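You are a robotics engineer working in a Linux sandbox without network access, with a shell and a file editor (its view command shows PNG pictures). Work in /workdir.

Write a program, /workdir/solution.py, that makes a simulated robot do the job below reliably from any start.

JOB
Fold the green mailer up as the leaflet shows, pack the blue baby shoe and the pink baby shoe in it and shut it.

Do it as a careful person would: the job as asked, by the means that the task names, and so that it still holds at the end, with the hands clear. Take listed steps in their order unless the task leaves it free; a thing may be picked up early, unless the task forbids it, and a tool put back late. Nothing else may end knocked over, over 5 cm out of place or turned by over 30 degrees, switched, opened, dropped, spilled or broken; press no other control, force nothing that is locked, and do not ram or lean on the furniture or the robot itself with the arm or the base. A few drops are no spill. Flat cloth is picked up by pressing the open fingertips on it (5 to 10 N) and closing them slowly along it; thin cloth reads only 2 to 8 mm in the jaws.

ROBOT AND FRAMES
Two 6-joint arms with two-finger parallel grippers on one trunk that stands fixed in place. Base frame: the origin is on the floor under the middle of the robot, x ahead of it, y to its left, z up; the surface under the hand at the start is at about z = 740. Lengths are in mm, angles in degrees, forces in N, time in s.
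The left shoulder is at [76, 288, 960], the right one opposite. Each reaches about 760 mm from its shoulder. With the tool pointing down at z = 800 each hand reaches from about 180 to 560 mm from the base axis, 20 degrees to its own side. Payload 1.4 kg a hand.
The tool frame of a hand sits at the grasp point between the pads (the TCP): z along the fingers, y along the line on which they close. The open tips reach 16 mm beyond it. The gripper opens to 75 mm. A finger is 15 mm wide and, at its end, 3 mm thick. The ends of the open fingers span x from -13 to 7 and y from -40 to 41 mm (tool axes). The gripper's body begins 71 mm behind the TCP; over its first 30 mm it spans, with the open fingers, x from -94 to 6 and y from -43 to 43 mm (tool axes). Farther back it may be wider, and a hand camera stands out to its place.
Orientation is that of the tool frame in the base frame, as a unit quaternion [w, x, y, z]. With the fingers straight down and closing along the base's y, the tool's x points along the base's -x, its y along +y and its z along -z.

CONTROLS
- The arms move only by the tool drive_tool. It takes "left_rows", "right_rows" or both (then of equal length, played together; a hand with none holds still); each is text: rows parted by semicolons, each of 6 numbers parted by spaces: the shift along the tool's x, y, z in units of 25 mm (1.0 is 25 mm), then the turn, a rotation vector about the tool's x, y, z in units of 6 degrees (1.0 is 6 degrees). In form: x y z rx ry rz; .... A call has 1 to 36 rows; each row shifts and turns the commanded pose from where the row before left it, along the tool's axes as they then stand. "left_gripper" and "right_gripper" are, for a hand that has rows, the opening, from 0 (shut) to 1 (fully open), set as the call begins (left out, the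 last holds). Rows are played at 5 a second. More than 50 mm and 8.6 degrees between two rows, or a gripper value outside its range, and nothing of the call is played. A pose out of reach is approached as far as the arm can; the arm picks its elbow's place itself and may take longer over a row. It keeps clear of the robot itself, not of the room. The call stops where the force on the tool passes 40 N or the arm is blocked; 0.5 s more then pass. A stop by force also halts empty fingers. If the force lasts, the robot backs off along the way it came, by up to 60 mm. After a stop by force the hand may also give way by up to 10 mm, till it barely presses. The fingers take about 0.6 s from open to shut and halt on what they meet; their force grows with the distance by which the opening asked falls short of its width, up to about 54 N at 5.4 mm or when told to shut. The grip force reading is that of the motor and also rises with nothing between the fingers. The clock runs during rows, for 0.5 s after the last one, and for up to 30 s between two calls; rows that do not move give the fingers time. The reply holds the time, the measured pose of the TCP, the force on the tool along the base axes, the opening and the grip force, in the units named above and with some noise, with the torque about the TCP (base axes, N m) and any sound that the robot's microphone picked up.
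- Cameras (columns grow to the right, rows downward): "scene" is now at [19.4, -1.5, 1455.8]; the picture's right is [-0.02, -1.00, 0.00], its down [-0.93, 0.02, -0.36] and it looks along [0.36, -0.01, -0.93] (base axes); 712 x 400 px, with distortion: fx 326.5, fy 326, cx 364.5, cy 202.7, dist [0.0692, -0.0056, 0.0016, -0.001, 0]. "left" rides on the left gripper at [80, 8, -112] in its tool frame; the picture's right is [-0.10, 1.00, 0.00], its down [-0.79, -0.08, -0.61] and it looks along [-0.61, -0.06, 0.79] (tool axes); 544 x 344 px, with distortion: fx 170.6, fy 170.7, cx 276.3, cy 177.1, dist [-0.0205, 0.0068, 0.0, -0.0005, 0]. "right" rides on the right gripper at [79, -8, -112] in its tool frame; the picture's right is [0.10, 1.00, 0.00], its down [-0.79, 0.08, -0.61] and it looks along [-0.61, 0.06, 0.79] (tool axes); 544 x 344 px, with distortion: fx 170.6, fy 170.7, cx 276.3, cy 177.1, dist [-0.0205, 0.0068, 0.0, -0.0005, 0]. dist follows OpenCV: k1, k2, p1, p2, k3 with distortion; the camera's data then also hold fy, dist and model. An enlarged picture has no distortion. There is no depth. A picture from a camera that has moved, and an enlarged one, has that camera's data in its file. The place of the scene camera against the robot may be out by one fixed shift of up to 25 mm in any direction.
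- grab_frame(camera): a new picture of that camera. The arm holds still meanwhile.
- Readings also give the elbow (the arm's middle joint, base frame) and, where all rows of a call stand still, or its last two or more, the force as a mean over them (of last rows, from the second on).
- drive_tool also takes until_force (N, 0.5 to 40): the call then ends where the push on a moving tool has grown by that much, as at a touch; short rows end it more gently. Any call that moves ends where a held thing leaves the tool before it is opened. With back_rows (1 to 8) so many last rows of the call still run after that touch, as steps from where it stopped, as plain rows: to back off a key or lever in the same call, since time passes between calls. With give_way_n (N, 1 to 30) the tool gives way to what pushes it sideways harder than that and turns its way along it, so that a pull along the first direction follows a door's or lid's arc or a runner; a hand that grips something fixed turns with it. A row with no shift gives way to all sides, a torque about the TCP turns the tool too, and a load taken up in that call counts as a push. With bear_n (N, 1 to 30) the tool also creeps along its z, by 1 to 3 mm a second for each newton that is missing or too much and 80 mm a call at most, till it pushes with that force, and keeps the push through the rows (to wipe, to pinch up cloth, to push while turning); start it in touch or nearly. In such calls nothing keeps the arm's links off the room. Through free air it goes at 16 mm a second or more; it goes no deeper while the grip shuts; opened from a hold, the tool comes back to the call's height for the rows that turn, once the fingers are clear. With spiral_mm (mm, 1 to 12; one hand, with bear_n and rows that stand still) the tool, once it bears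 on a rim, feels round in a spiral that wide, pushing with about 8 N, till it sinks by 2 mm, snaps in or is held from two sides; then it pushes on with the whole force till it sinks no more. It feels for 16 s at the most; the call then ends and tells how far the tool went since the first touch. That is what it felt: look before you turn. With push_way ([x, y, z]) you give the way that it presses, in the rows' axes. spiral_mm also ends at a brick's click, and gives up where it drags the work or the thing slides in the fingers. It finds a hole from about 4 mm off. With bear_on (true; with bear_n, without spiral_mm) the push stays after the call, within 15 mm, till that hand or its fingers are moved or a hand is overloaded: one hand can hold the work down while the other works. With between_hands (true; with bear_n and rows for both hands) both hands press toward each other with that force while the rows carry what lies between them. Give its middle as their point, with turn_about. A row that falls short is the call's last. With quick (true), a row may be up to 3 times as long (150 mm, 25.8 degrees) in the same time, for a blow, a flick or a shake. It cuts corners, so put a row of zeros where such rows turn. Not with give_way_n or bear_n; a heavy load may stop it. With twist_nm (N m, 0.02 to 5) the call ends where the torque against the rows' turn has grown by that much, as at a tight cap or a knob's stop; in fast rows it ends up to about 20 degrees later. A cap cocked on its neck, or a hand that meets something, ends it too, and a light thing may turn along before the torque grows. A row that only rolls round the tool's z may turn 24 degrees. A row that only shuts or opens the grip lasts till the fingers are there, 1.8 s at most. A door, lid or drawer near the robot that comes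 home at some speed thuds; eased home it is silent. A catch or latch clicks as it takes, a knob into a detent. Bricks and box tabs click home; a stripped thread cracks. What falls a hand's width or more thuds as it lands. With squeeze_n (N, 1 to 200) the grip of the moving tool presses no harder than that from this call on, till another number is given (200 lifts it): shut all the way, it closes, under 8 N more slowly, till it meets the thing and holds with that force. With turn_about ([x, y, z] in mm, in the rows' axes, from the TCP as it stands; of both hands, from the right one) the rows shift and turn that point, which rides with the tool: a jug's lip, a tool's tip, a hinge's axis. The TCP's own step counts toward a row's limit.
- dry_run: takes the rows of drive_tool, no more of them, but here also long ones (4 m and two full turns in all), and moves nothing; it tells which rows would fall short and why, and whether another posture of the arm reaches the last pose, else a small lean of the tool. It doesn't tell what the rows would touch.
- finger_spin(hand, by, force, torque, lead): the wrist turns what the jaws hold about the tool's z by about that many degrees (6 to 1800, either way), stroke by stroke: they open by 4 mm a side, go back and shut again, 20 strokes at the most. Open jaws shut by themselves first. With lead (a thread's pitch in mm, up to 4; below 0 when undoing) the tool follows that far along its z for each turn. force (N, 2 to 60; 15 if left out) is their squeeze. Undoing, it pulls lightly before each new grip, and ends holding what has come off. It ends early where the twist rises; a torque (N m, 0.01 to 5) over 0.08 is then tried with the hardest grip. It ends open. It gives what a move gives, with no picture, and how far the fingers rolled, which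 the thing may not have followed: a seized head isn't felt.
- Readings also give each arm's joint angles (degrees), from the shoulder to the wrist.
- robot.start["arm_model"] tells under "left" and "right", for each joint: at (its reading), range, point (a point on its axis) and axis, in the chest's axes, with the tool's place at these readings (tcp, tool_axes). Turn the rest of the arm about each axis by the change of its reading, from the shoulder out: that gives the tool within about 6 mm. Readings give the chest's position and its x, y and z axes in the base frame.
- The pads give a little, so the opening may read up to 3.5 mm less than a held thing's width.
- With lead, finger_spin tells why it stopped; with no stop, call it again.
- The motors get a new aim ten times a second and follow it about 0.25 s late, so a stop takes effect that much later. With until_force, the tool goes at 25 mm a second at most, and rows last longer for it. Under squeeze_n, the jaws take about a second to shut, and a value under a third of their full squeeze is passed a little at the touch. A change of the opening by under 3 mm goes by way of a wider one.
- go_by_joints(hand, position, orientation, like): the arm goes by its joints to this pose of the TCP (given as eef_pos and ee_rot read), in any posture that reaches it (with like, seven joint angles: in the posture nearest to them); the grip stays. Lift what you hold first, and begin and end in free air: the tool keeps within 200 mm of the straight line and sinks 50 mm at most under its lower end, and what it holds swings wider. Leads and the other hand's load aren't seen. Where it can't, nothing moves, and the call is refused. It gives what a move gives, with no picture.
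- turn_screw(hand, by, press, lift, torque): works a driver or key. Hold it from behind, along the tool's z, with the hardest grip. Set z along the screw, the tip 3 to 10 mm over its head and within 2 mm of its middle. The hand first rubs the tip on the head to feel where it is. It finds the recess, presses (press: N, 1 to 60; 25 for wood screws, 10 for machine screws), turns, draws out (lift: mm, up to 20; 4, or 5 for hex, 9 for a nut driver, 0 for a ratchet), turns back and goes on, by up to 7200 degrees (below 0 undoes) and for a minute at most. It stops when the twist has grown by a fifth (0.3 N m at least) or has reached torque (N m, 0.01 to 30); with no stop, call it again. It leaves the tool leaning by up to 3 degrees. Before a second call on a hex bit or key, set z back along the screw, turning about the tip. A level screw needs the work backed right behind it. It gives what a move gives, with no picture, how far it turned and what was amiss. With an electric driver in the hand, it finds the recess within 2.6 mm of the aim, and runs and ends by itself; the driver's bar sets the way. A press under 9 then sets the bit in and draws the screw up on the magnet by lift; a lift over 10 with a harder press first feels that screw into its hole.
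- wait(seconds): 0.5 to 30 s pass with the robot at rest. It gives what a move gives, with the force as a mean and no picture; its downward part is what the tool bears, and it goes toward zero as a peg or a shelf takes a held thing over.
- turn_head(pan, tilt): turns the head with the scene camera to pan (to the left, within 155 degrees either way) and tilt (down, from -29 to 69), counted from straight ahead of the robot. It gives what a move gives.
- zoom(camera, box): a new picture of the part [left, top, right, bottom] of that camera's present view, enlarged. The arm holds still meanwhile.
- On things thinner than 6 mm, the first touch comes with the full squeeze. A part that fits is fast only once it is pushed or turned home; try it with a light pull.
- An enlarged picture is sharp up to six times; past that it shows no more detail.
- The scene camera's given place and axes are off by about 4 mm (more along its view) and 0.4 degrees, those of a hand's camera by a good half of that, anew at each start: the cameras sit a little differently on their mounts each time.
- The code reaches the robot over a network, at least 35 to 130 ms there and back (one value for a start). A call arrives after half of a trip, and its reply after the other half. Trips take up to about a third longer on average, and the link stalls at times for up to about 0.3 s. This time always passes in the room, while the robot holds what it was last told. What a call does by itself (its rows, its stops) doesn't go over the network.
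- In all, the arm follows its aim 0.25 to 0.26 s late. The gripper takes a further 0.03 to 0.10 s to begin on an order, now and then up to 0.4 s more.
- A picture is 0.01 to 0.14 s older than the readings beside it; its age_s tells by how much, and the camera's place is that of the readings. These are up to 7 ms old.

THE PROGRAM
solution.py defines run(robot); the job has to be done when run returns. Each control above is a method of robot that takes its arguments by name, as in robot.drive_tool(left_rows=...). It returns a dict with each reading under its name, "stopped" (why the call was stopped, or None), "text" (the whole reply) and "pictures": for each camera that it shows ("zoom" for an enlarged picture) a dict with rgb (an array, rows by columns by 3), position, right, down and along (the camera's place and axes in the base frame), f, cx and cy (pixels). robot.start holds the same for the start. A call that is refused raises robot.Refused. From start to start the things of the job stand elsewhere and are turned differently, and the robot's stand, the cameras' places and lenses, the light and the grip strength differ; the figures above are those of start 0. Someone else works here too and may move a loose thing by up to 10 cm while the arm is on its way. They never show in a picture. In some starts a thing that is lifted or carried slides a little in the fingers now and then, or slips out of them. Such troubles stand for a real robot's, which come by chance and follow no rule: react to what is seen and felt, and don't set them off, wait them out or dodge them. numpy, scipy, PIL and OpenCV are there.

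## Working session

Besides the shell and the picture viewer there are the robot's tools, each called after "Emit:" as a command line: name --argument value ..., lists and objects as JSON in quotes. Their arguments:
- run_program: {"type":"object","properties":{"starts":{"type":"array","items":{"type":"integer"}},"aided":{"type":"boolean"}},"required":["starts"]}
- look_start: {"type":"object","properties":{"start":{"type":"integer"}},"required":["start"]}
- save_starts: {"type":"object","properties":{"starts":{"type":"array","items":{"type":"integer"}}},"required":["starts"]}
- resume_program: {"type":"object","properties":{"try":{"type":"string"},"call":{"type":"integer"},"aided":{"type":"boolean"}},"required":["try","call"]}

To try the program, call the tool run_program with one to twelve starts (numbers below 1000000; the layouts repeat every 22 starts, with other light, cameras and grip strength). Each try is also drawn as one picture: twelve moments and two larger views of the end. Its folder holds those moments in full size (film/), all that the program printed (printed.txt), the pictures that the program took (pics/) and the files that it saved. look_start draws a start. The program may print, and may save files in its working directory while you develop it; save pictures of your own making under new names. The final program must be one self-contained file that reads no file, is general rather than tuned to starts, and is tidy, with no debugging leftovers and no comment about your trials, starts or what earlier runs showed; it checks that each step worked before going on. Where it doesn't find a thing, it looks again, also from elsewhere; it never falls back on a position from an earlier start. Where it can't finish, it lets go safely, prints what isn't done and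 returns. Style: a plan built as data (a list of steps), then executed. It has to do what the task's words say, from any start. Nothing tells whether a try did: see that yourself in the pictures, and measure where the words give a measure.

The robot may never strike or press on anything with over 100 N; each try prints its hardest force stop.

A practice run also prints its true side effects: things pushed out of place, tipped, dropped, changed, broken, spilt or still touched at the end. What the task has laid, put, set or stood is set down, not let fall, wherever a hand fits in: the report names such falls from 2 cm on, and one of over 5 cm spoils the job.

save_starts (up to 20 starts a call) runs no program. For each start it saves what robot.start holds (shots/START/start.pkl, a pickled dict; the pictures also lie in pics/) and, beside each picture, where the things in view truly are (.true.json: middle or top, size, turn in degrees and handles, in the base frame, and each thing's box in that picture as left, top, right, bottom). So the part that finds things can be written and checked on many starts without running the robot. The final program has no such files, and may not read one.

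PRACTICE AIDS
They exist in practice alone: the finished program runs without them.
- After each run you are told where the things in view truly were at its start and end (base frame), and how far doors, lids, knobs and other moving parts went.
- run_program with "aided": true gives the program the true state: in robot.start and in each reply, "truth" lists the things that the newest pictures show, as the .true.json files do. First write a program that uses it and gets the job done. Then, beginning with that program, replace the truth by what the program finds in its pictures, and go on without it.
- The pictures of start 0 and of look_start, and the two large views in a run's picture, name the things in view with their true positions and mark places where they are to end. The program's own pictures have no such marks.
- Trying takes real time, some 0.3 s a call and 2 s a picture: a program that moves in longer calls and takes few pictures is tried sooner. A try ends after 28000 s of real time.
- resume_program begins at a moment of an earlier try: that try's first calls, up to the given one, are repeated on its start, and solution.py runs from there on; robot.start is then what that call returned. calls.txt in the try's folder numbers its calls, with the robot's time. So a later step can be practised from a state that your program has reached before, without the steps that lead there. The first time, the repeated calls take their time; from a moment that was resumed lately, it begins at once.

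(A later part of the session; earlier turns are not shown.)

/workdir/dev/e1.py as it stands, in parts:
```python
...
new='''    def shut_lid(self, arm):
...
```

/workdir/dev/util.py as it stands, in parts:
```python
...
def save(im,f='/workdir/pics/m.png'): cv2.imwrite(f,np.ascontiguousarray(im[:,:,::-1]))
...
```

View /workdir/pics/m.png

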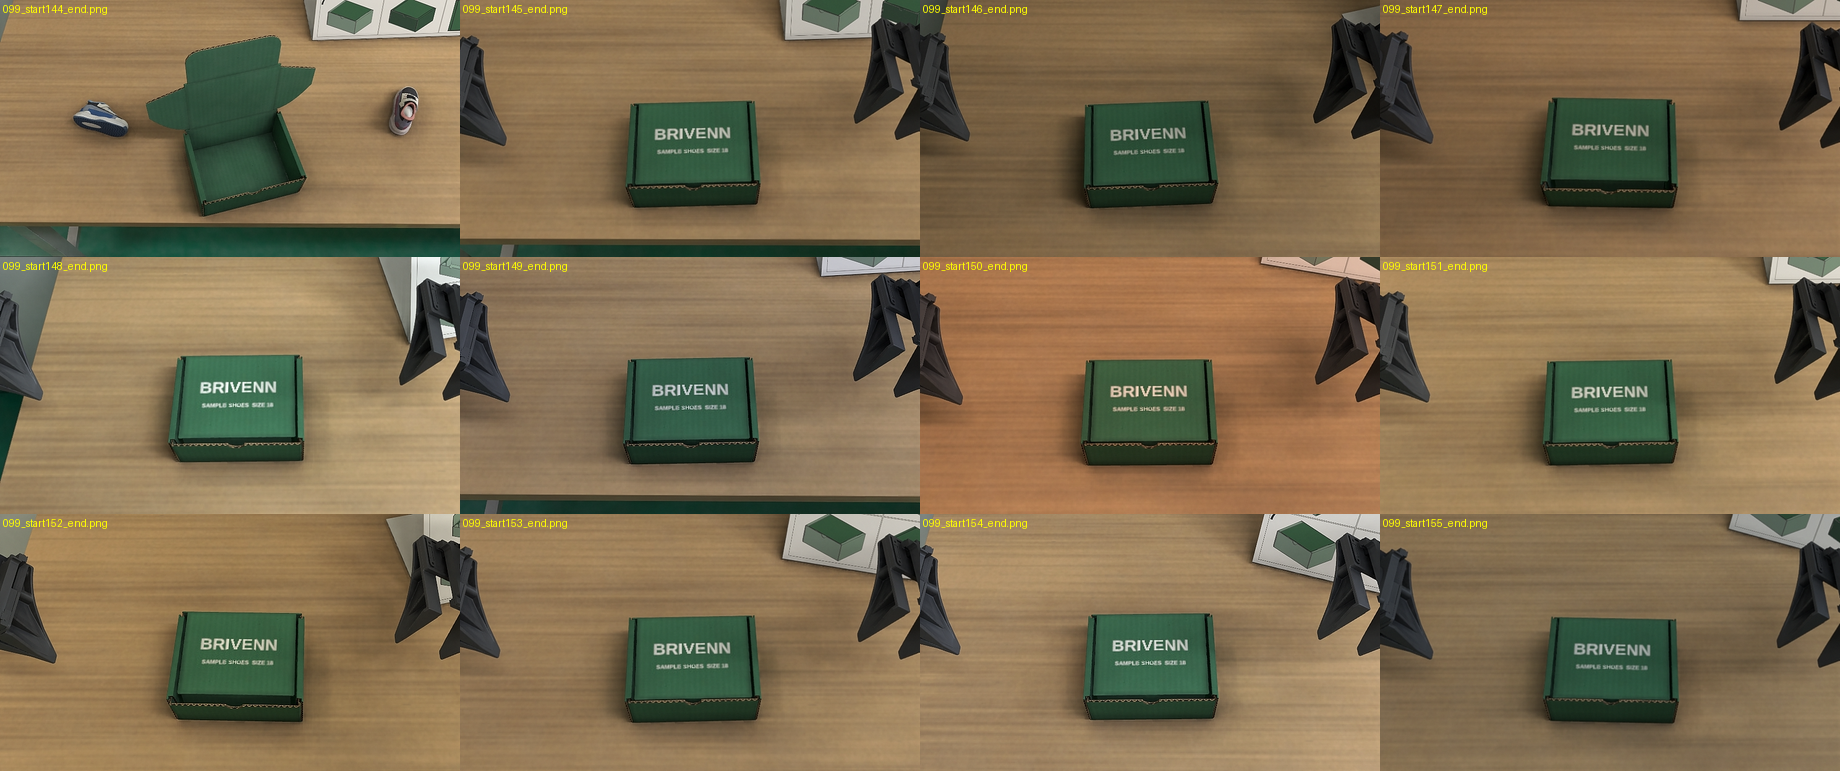

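View /workdir/runs/099_start144/film.png

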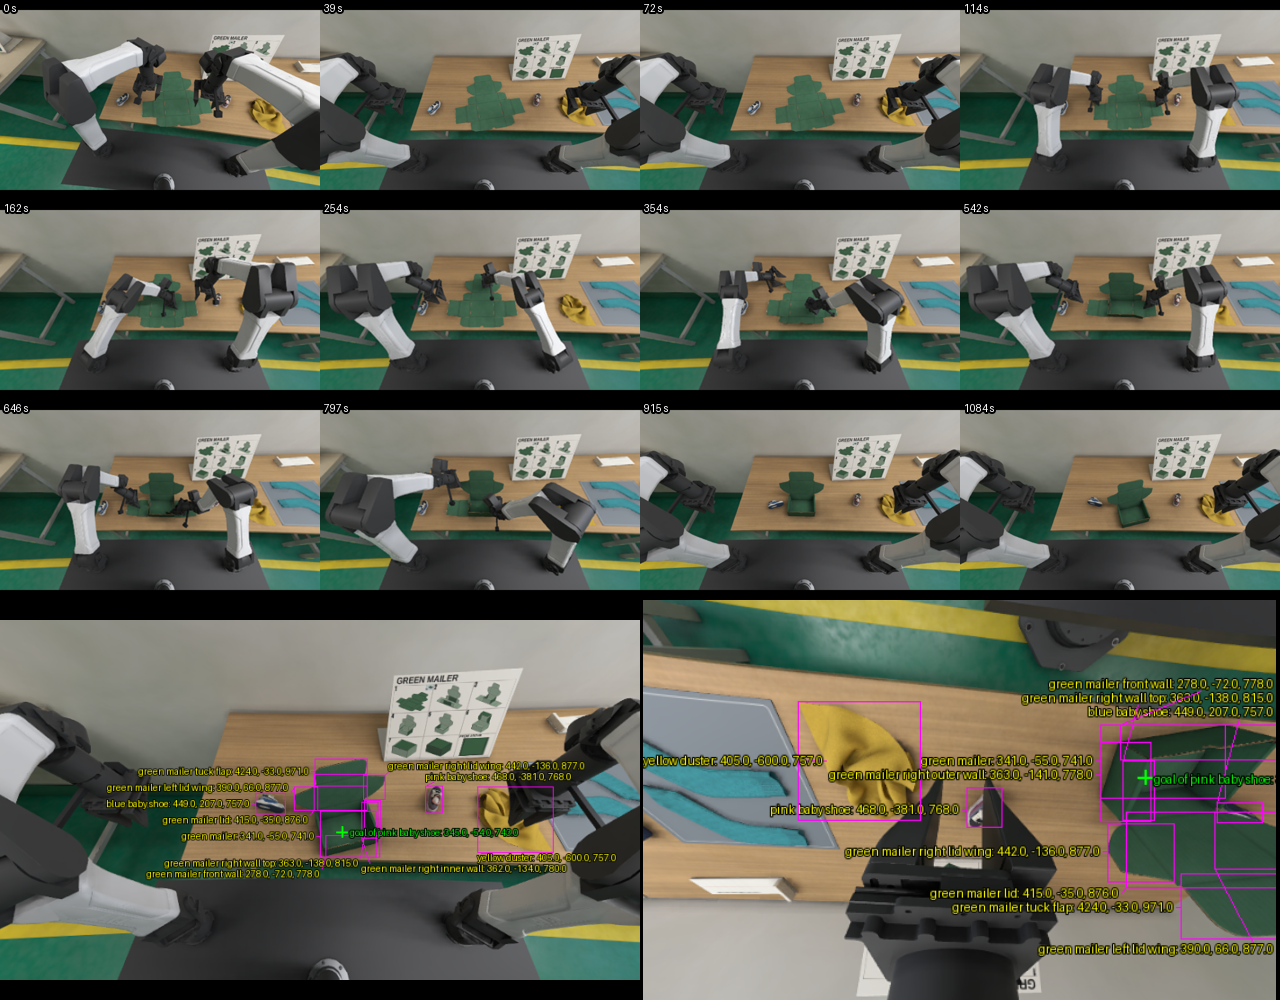

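```bash
cd /workdir; for s in 146 147 152; do echo == $s; cat runs/099_start$s/printed.txt; tail -30 runs/099_start$s/calls.txt | cut -c1-100; done; grep -n "flush" solution.py
```

```text
== 146
Trouble in the step 'lift the edge of the front flap': it measures front 6 degrees.
622 1213.7 s drive_tool
623 1215.7 s drive_tool
624 1217.1 s drive_tool
625 1218.2 s drive_tool
626 1219.4 s drive_tool
627 1221.1 s drive_tool
628 1222.3 s drive_tool
629 1224.0 s drive_tool
630 1225.2 s drive_tool
631 1226.4 s drive_tool
632 1227.6 s drive_tool
633 1229.0 s drive_tool
634 1239.5 s wait
635 1240.5 s drive_tool
636 1246.3 s drive_tool
637 1249.3 s drive_tool
638 1250.1 s go_by_joints
639 1253.9 s drive_tool
640 1254.7 s go_by_joints
641 1256.5 s drive_tool
642 1256.6 s zoom
643 1258.4 s drive_tool
644 1258.4 s zoom
645 1258.5 s zoom
646 1259.5 s drive_tool
647 1261.5 s drive_tool
648 1262.3 s go_by_joints
649 1263.0 s drive_tool
650 1265.0 s drive_tool
651 1265.8 s go_by_joints
== 147
Trouble in the step 'lift the edge of the front flap': it measures front 7 degrees.
Trouble in the step 'pack the pink shoe': the thing slipped out of the fingers.
623 1191.6 s drive_tool
624 1193.6 s drive_tool
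625 1195.0 s drive_tool
626 1196.7 s drive_tool
627 1197.9 s drive_tool
628 1199.1 s drive_tool
629 1200.4 s drive_tool
630 1202.1 s drive_tool
631 1203.3 s drive_tool
632 1204.5 s drive_tool
633 1205.8 s drive_tool
634 1207.2 s drive_tool
635 1217.8 s wait
636 1218.5 s drive_tool
637 1224.3 s drive_tool
638 1227.2 s drive_tool
639 1228.0 s go_by_joints
640 1231.6 s drive_tool
641 1232.4 s go_by_joints
642 1234.2 s drive_tool
643 1234.3 s zoom
644 1236.1 s drive_tool
645 1236.2 s zoom
646 1236.3 s zoom
647 1237.3 s drive_tool
648 1239.3 s drive_tool
649 1240.1 s go_by_joints
650 1240.9 s drive_tool
651 1243.1 s drive_tool
652 1243.9 s go_by_joints
== 152
Trouble in the step 'lift the edge of the front flap': it measures front 7 degrees.
598 1157.3 s drive_tool
599 1159.3 s drive_tool
600 1160.7 s drive_tool
601 1161.8 s drive_tool
602 1163.0 s drive_tool
603 1164.2 s drive_tool
604 1165.3 s drive_tool
605 1167.0 s drive_tool
606 1168.2 s drive_tool
607 1169.3 s drive_tool
608 1170.5 s drive_tool
609 1171.8 s drive_tool
610 1182.4 s wait
611 1183.2 s drive_tool
612 1189.0 s drive_tool
613 1191.7 s drive_tool
614 1192.5 s go_by_joints
615 1196.2 s drive_tool
616 1197.0 s go_by_joints
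617 1198.8 s drive_tool
618 1198.9 s zoom
619 1200.6 s drive_tool
620 1200.7 s zoom
621 1200.8 s zoom
622 1201.8 s drive_tool
623 1203.7 s drive_tool
624 1204.5 s go_by_joints
625 1205.2 s drive_tool
626 1207.8 s drive_tool
627 1208.6 s go_by_joints
948:            flush = max(0, 15 - abs(place.x - 136 - self.front - 4))
949:            return np.hypot(place.x - home[0], (place.y - home[1]) / 2) + 4 * max(0, 20 - gap) + 8 * flush
1821:    [Step("see that the lid lies flush", "right", (Job.withdraw,), None, {"lid": 85}, ANY_LID, enough=1)],
```

View /workdir/runs/099_start147/film.png

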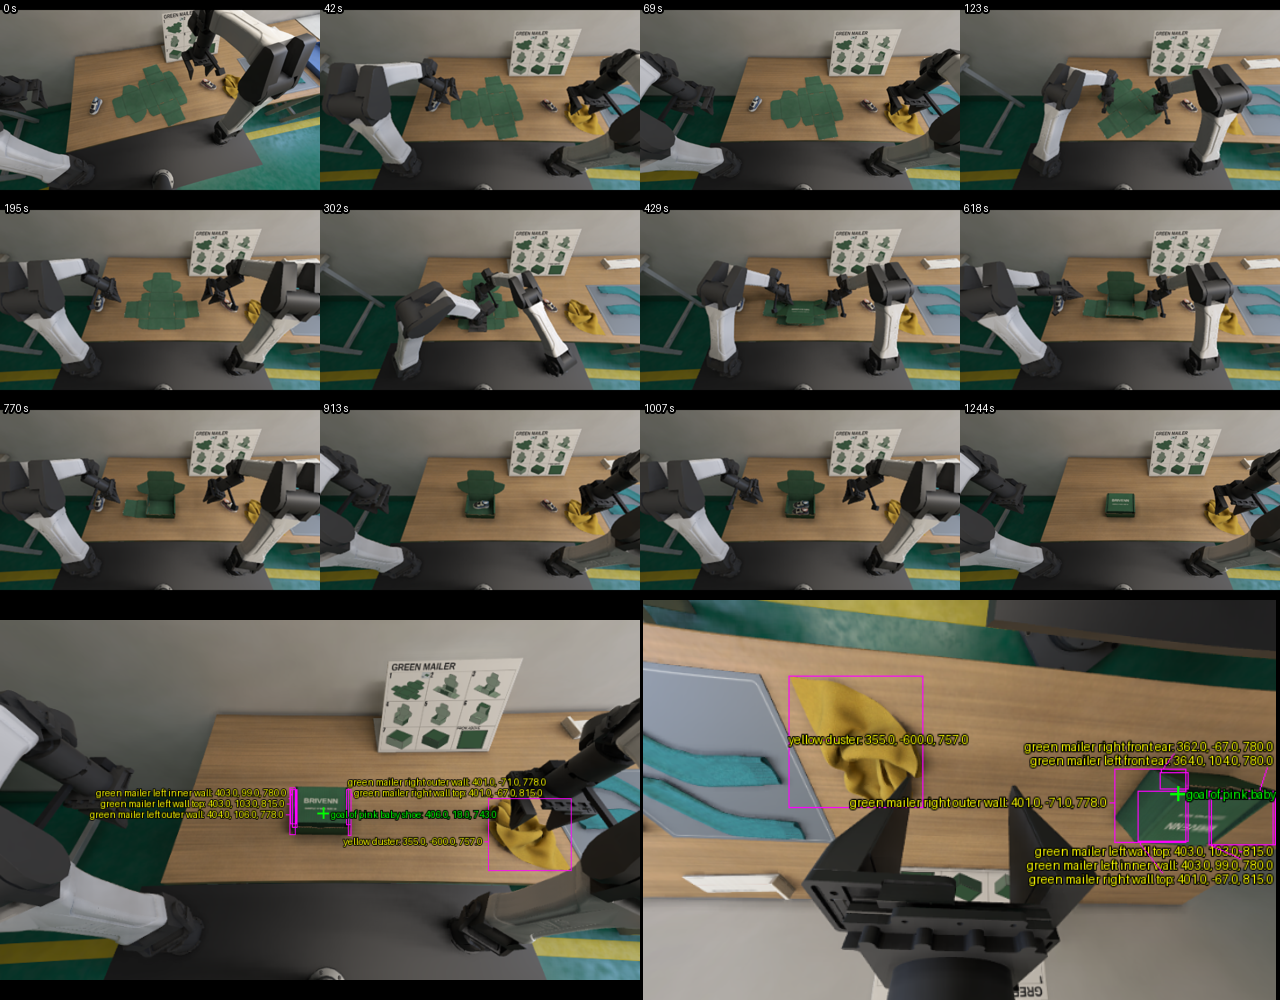

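View /workdir/runs/099_start152/film.png

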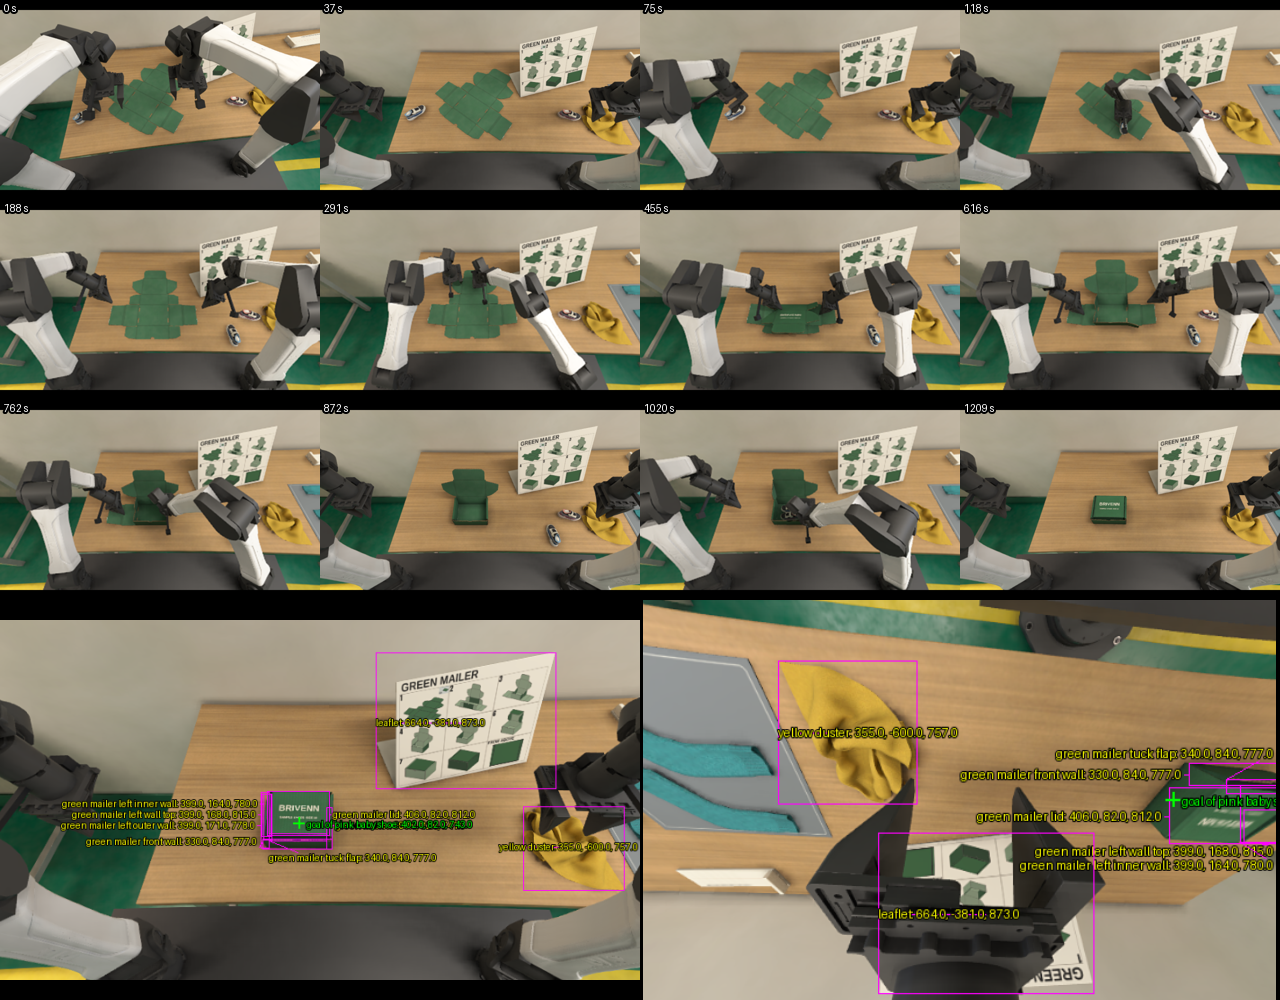

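```bash
cd /workdir/dev; python3 - <<'E'
import glob
from PIL import Image, ImageDraw
tiles=[]
for d in sorted(glob.glob('/workdir/runs/099_start1*'))[1:]:
    z=sorted(glob.glob(d+'/pics/*zoom*.png'))
    L=[l.split() for l in open(d+'/calls.txt')]
    zt=[float(l[1]) for l in L if l[-1]=='zoom']
    end=float(L[-1][1])
    M=list(zip(zt[::-1],z[::-1]))
    t,f=min(M,key=lambda p:abs(p[0]-(end-225)))
    im=Image.open(f).convert('RGB'); w,h=im.size
    im=im.crop((w*.28,h*.15,w*.72,h*.95)).resize((380,388),Image.LANCZOS)
    ImageDraw.Draw(im).text((3,3),f'{d[-3:]} t={t:.0f}',fill=(255,255,0)); tiles.append(im)
for s in (147,152,153):
    im=Image.open(f'/tmp/099_start{s}_end.png').convert('RGB'); w,h=im.size
    im=im.crop((w*.32,h*.28,w*.68,h*.92)).resize((380,388),Image.LANCZOS)
    ImageDraw.Draw(im).text((3,3),f'{s} end',fill=(255,255,0)); tiles.append(im)
W=Image.new('RGB',(380*5,388*3))
for k,t in enumerate(tiles): W.paste(t,(380*(k%5),388*(k//5)))
W.save('/workdir/pics/contents.png')
E
python3 -m pyflakes ../solution.py; grep -nE "open\(|imwrite|\.save\(|truth|pickle" ../solution.py | head
```

```text
python3.13: No module named pyflakes
```

View /workdir/pics/contents.png

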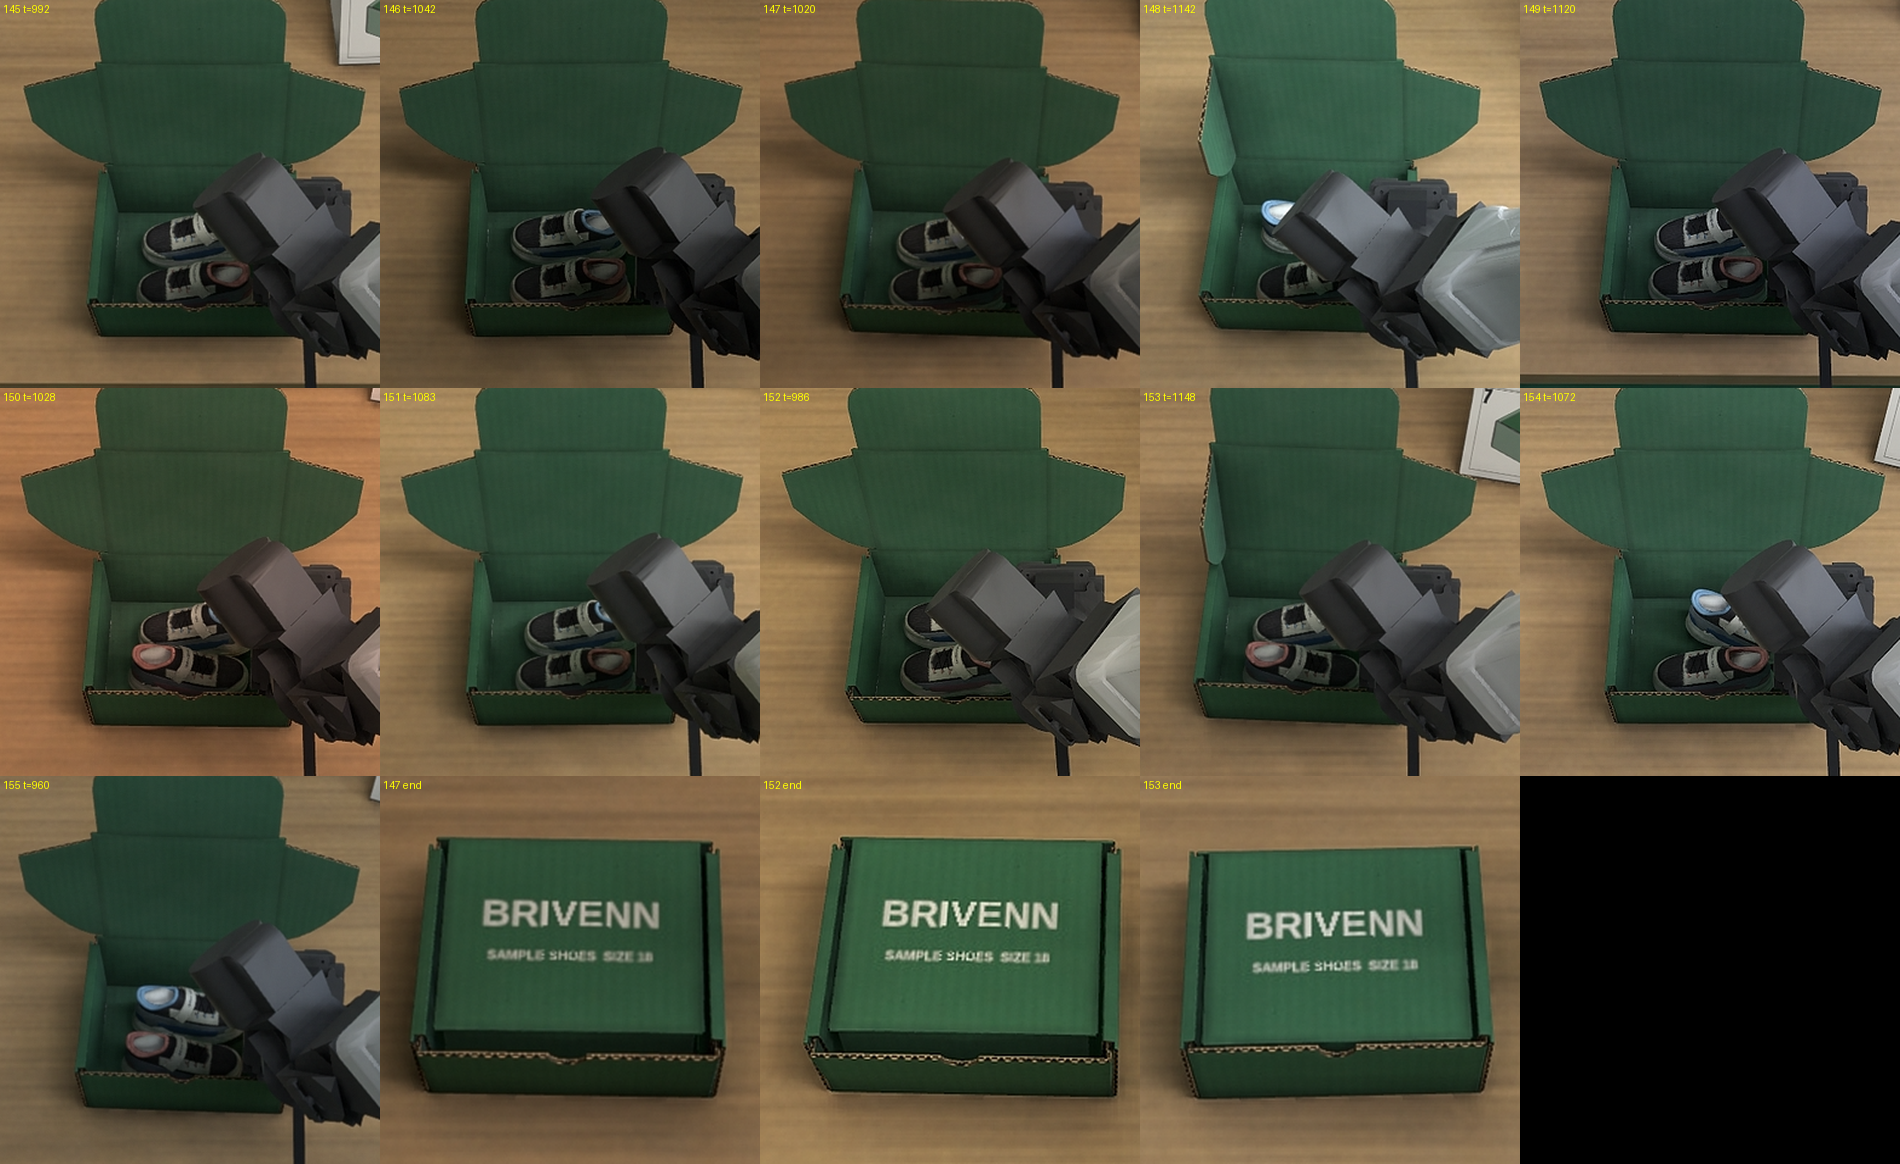

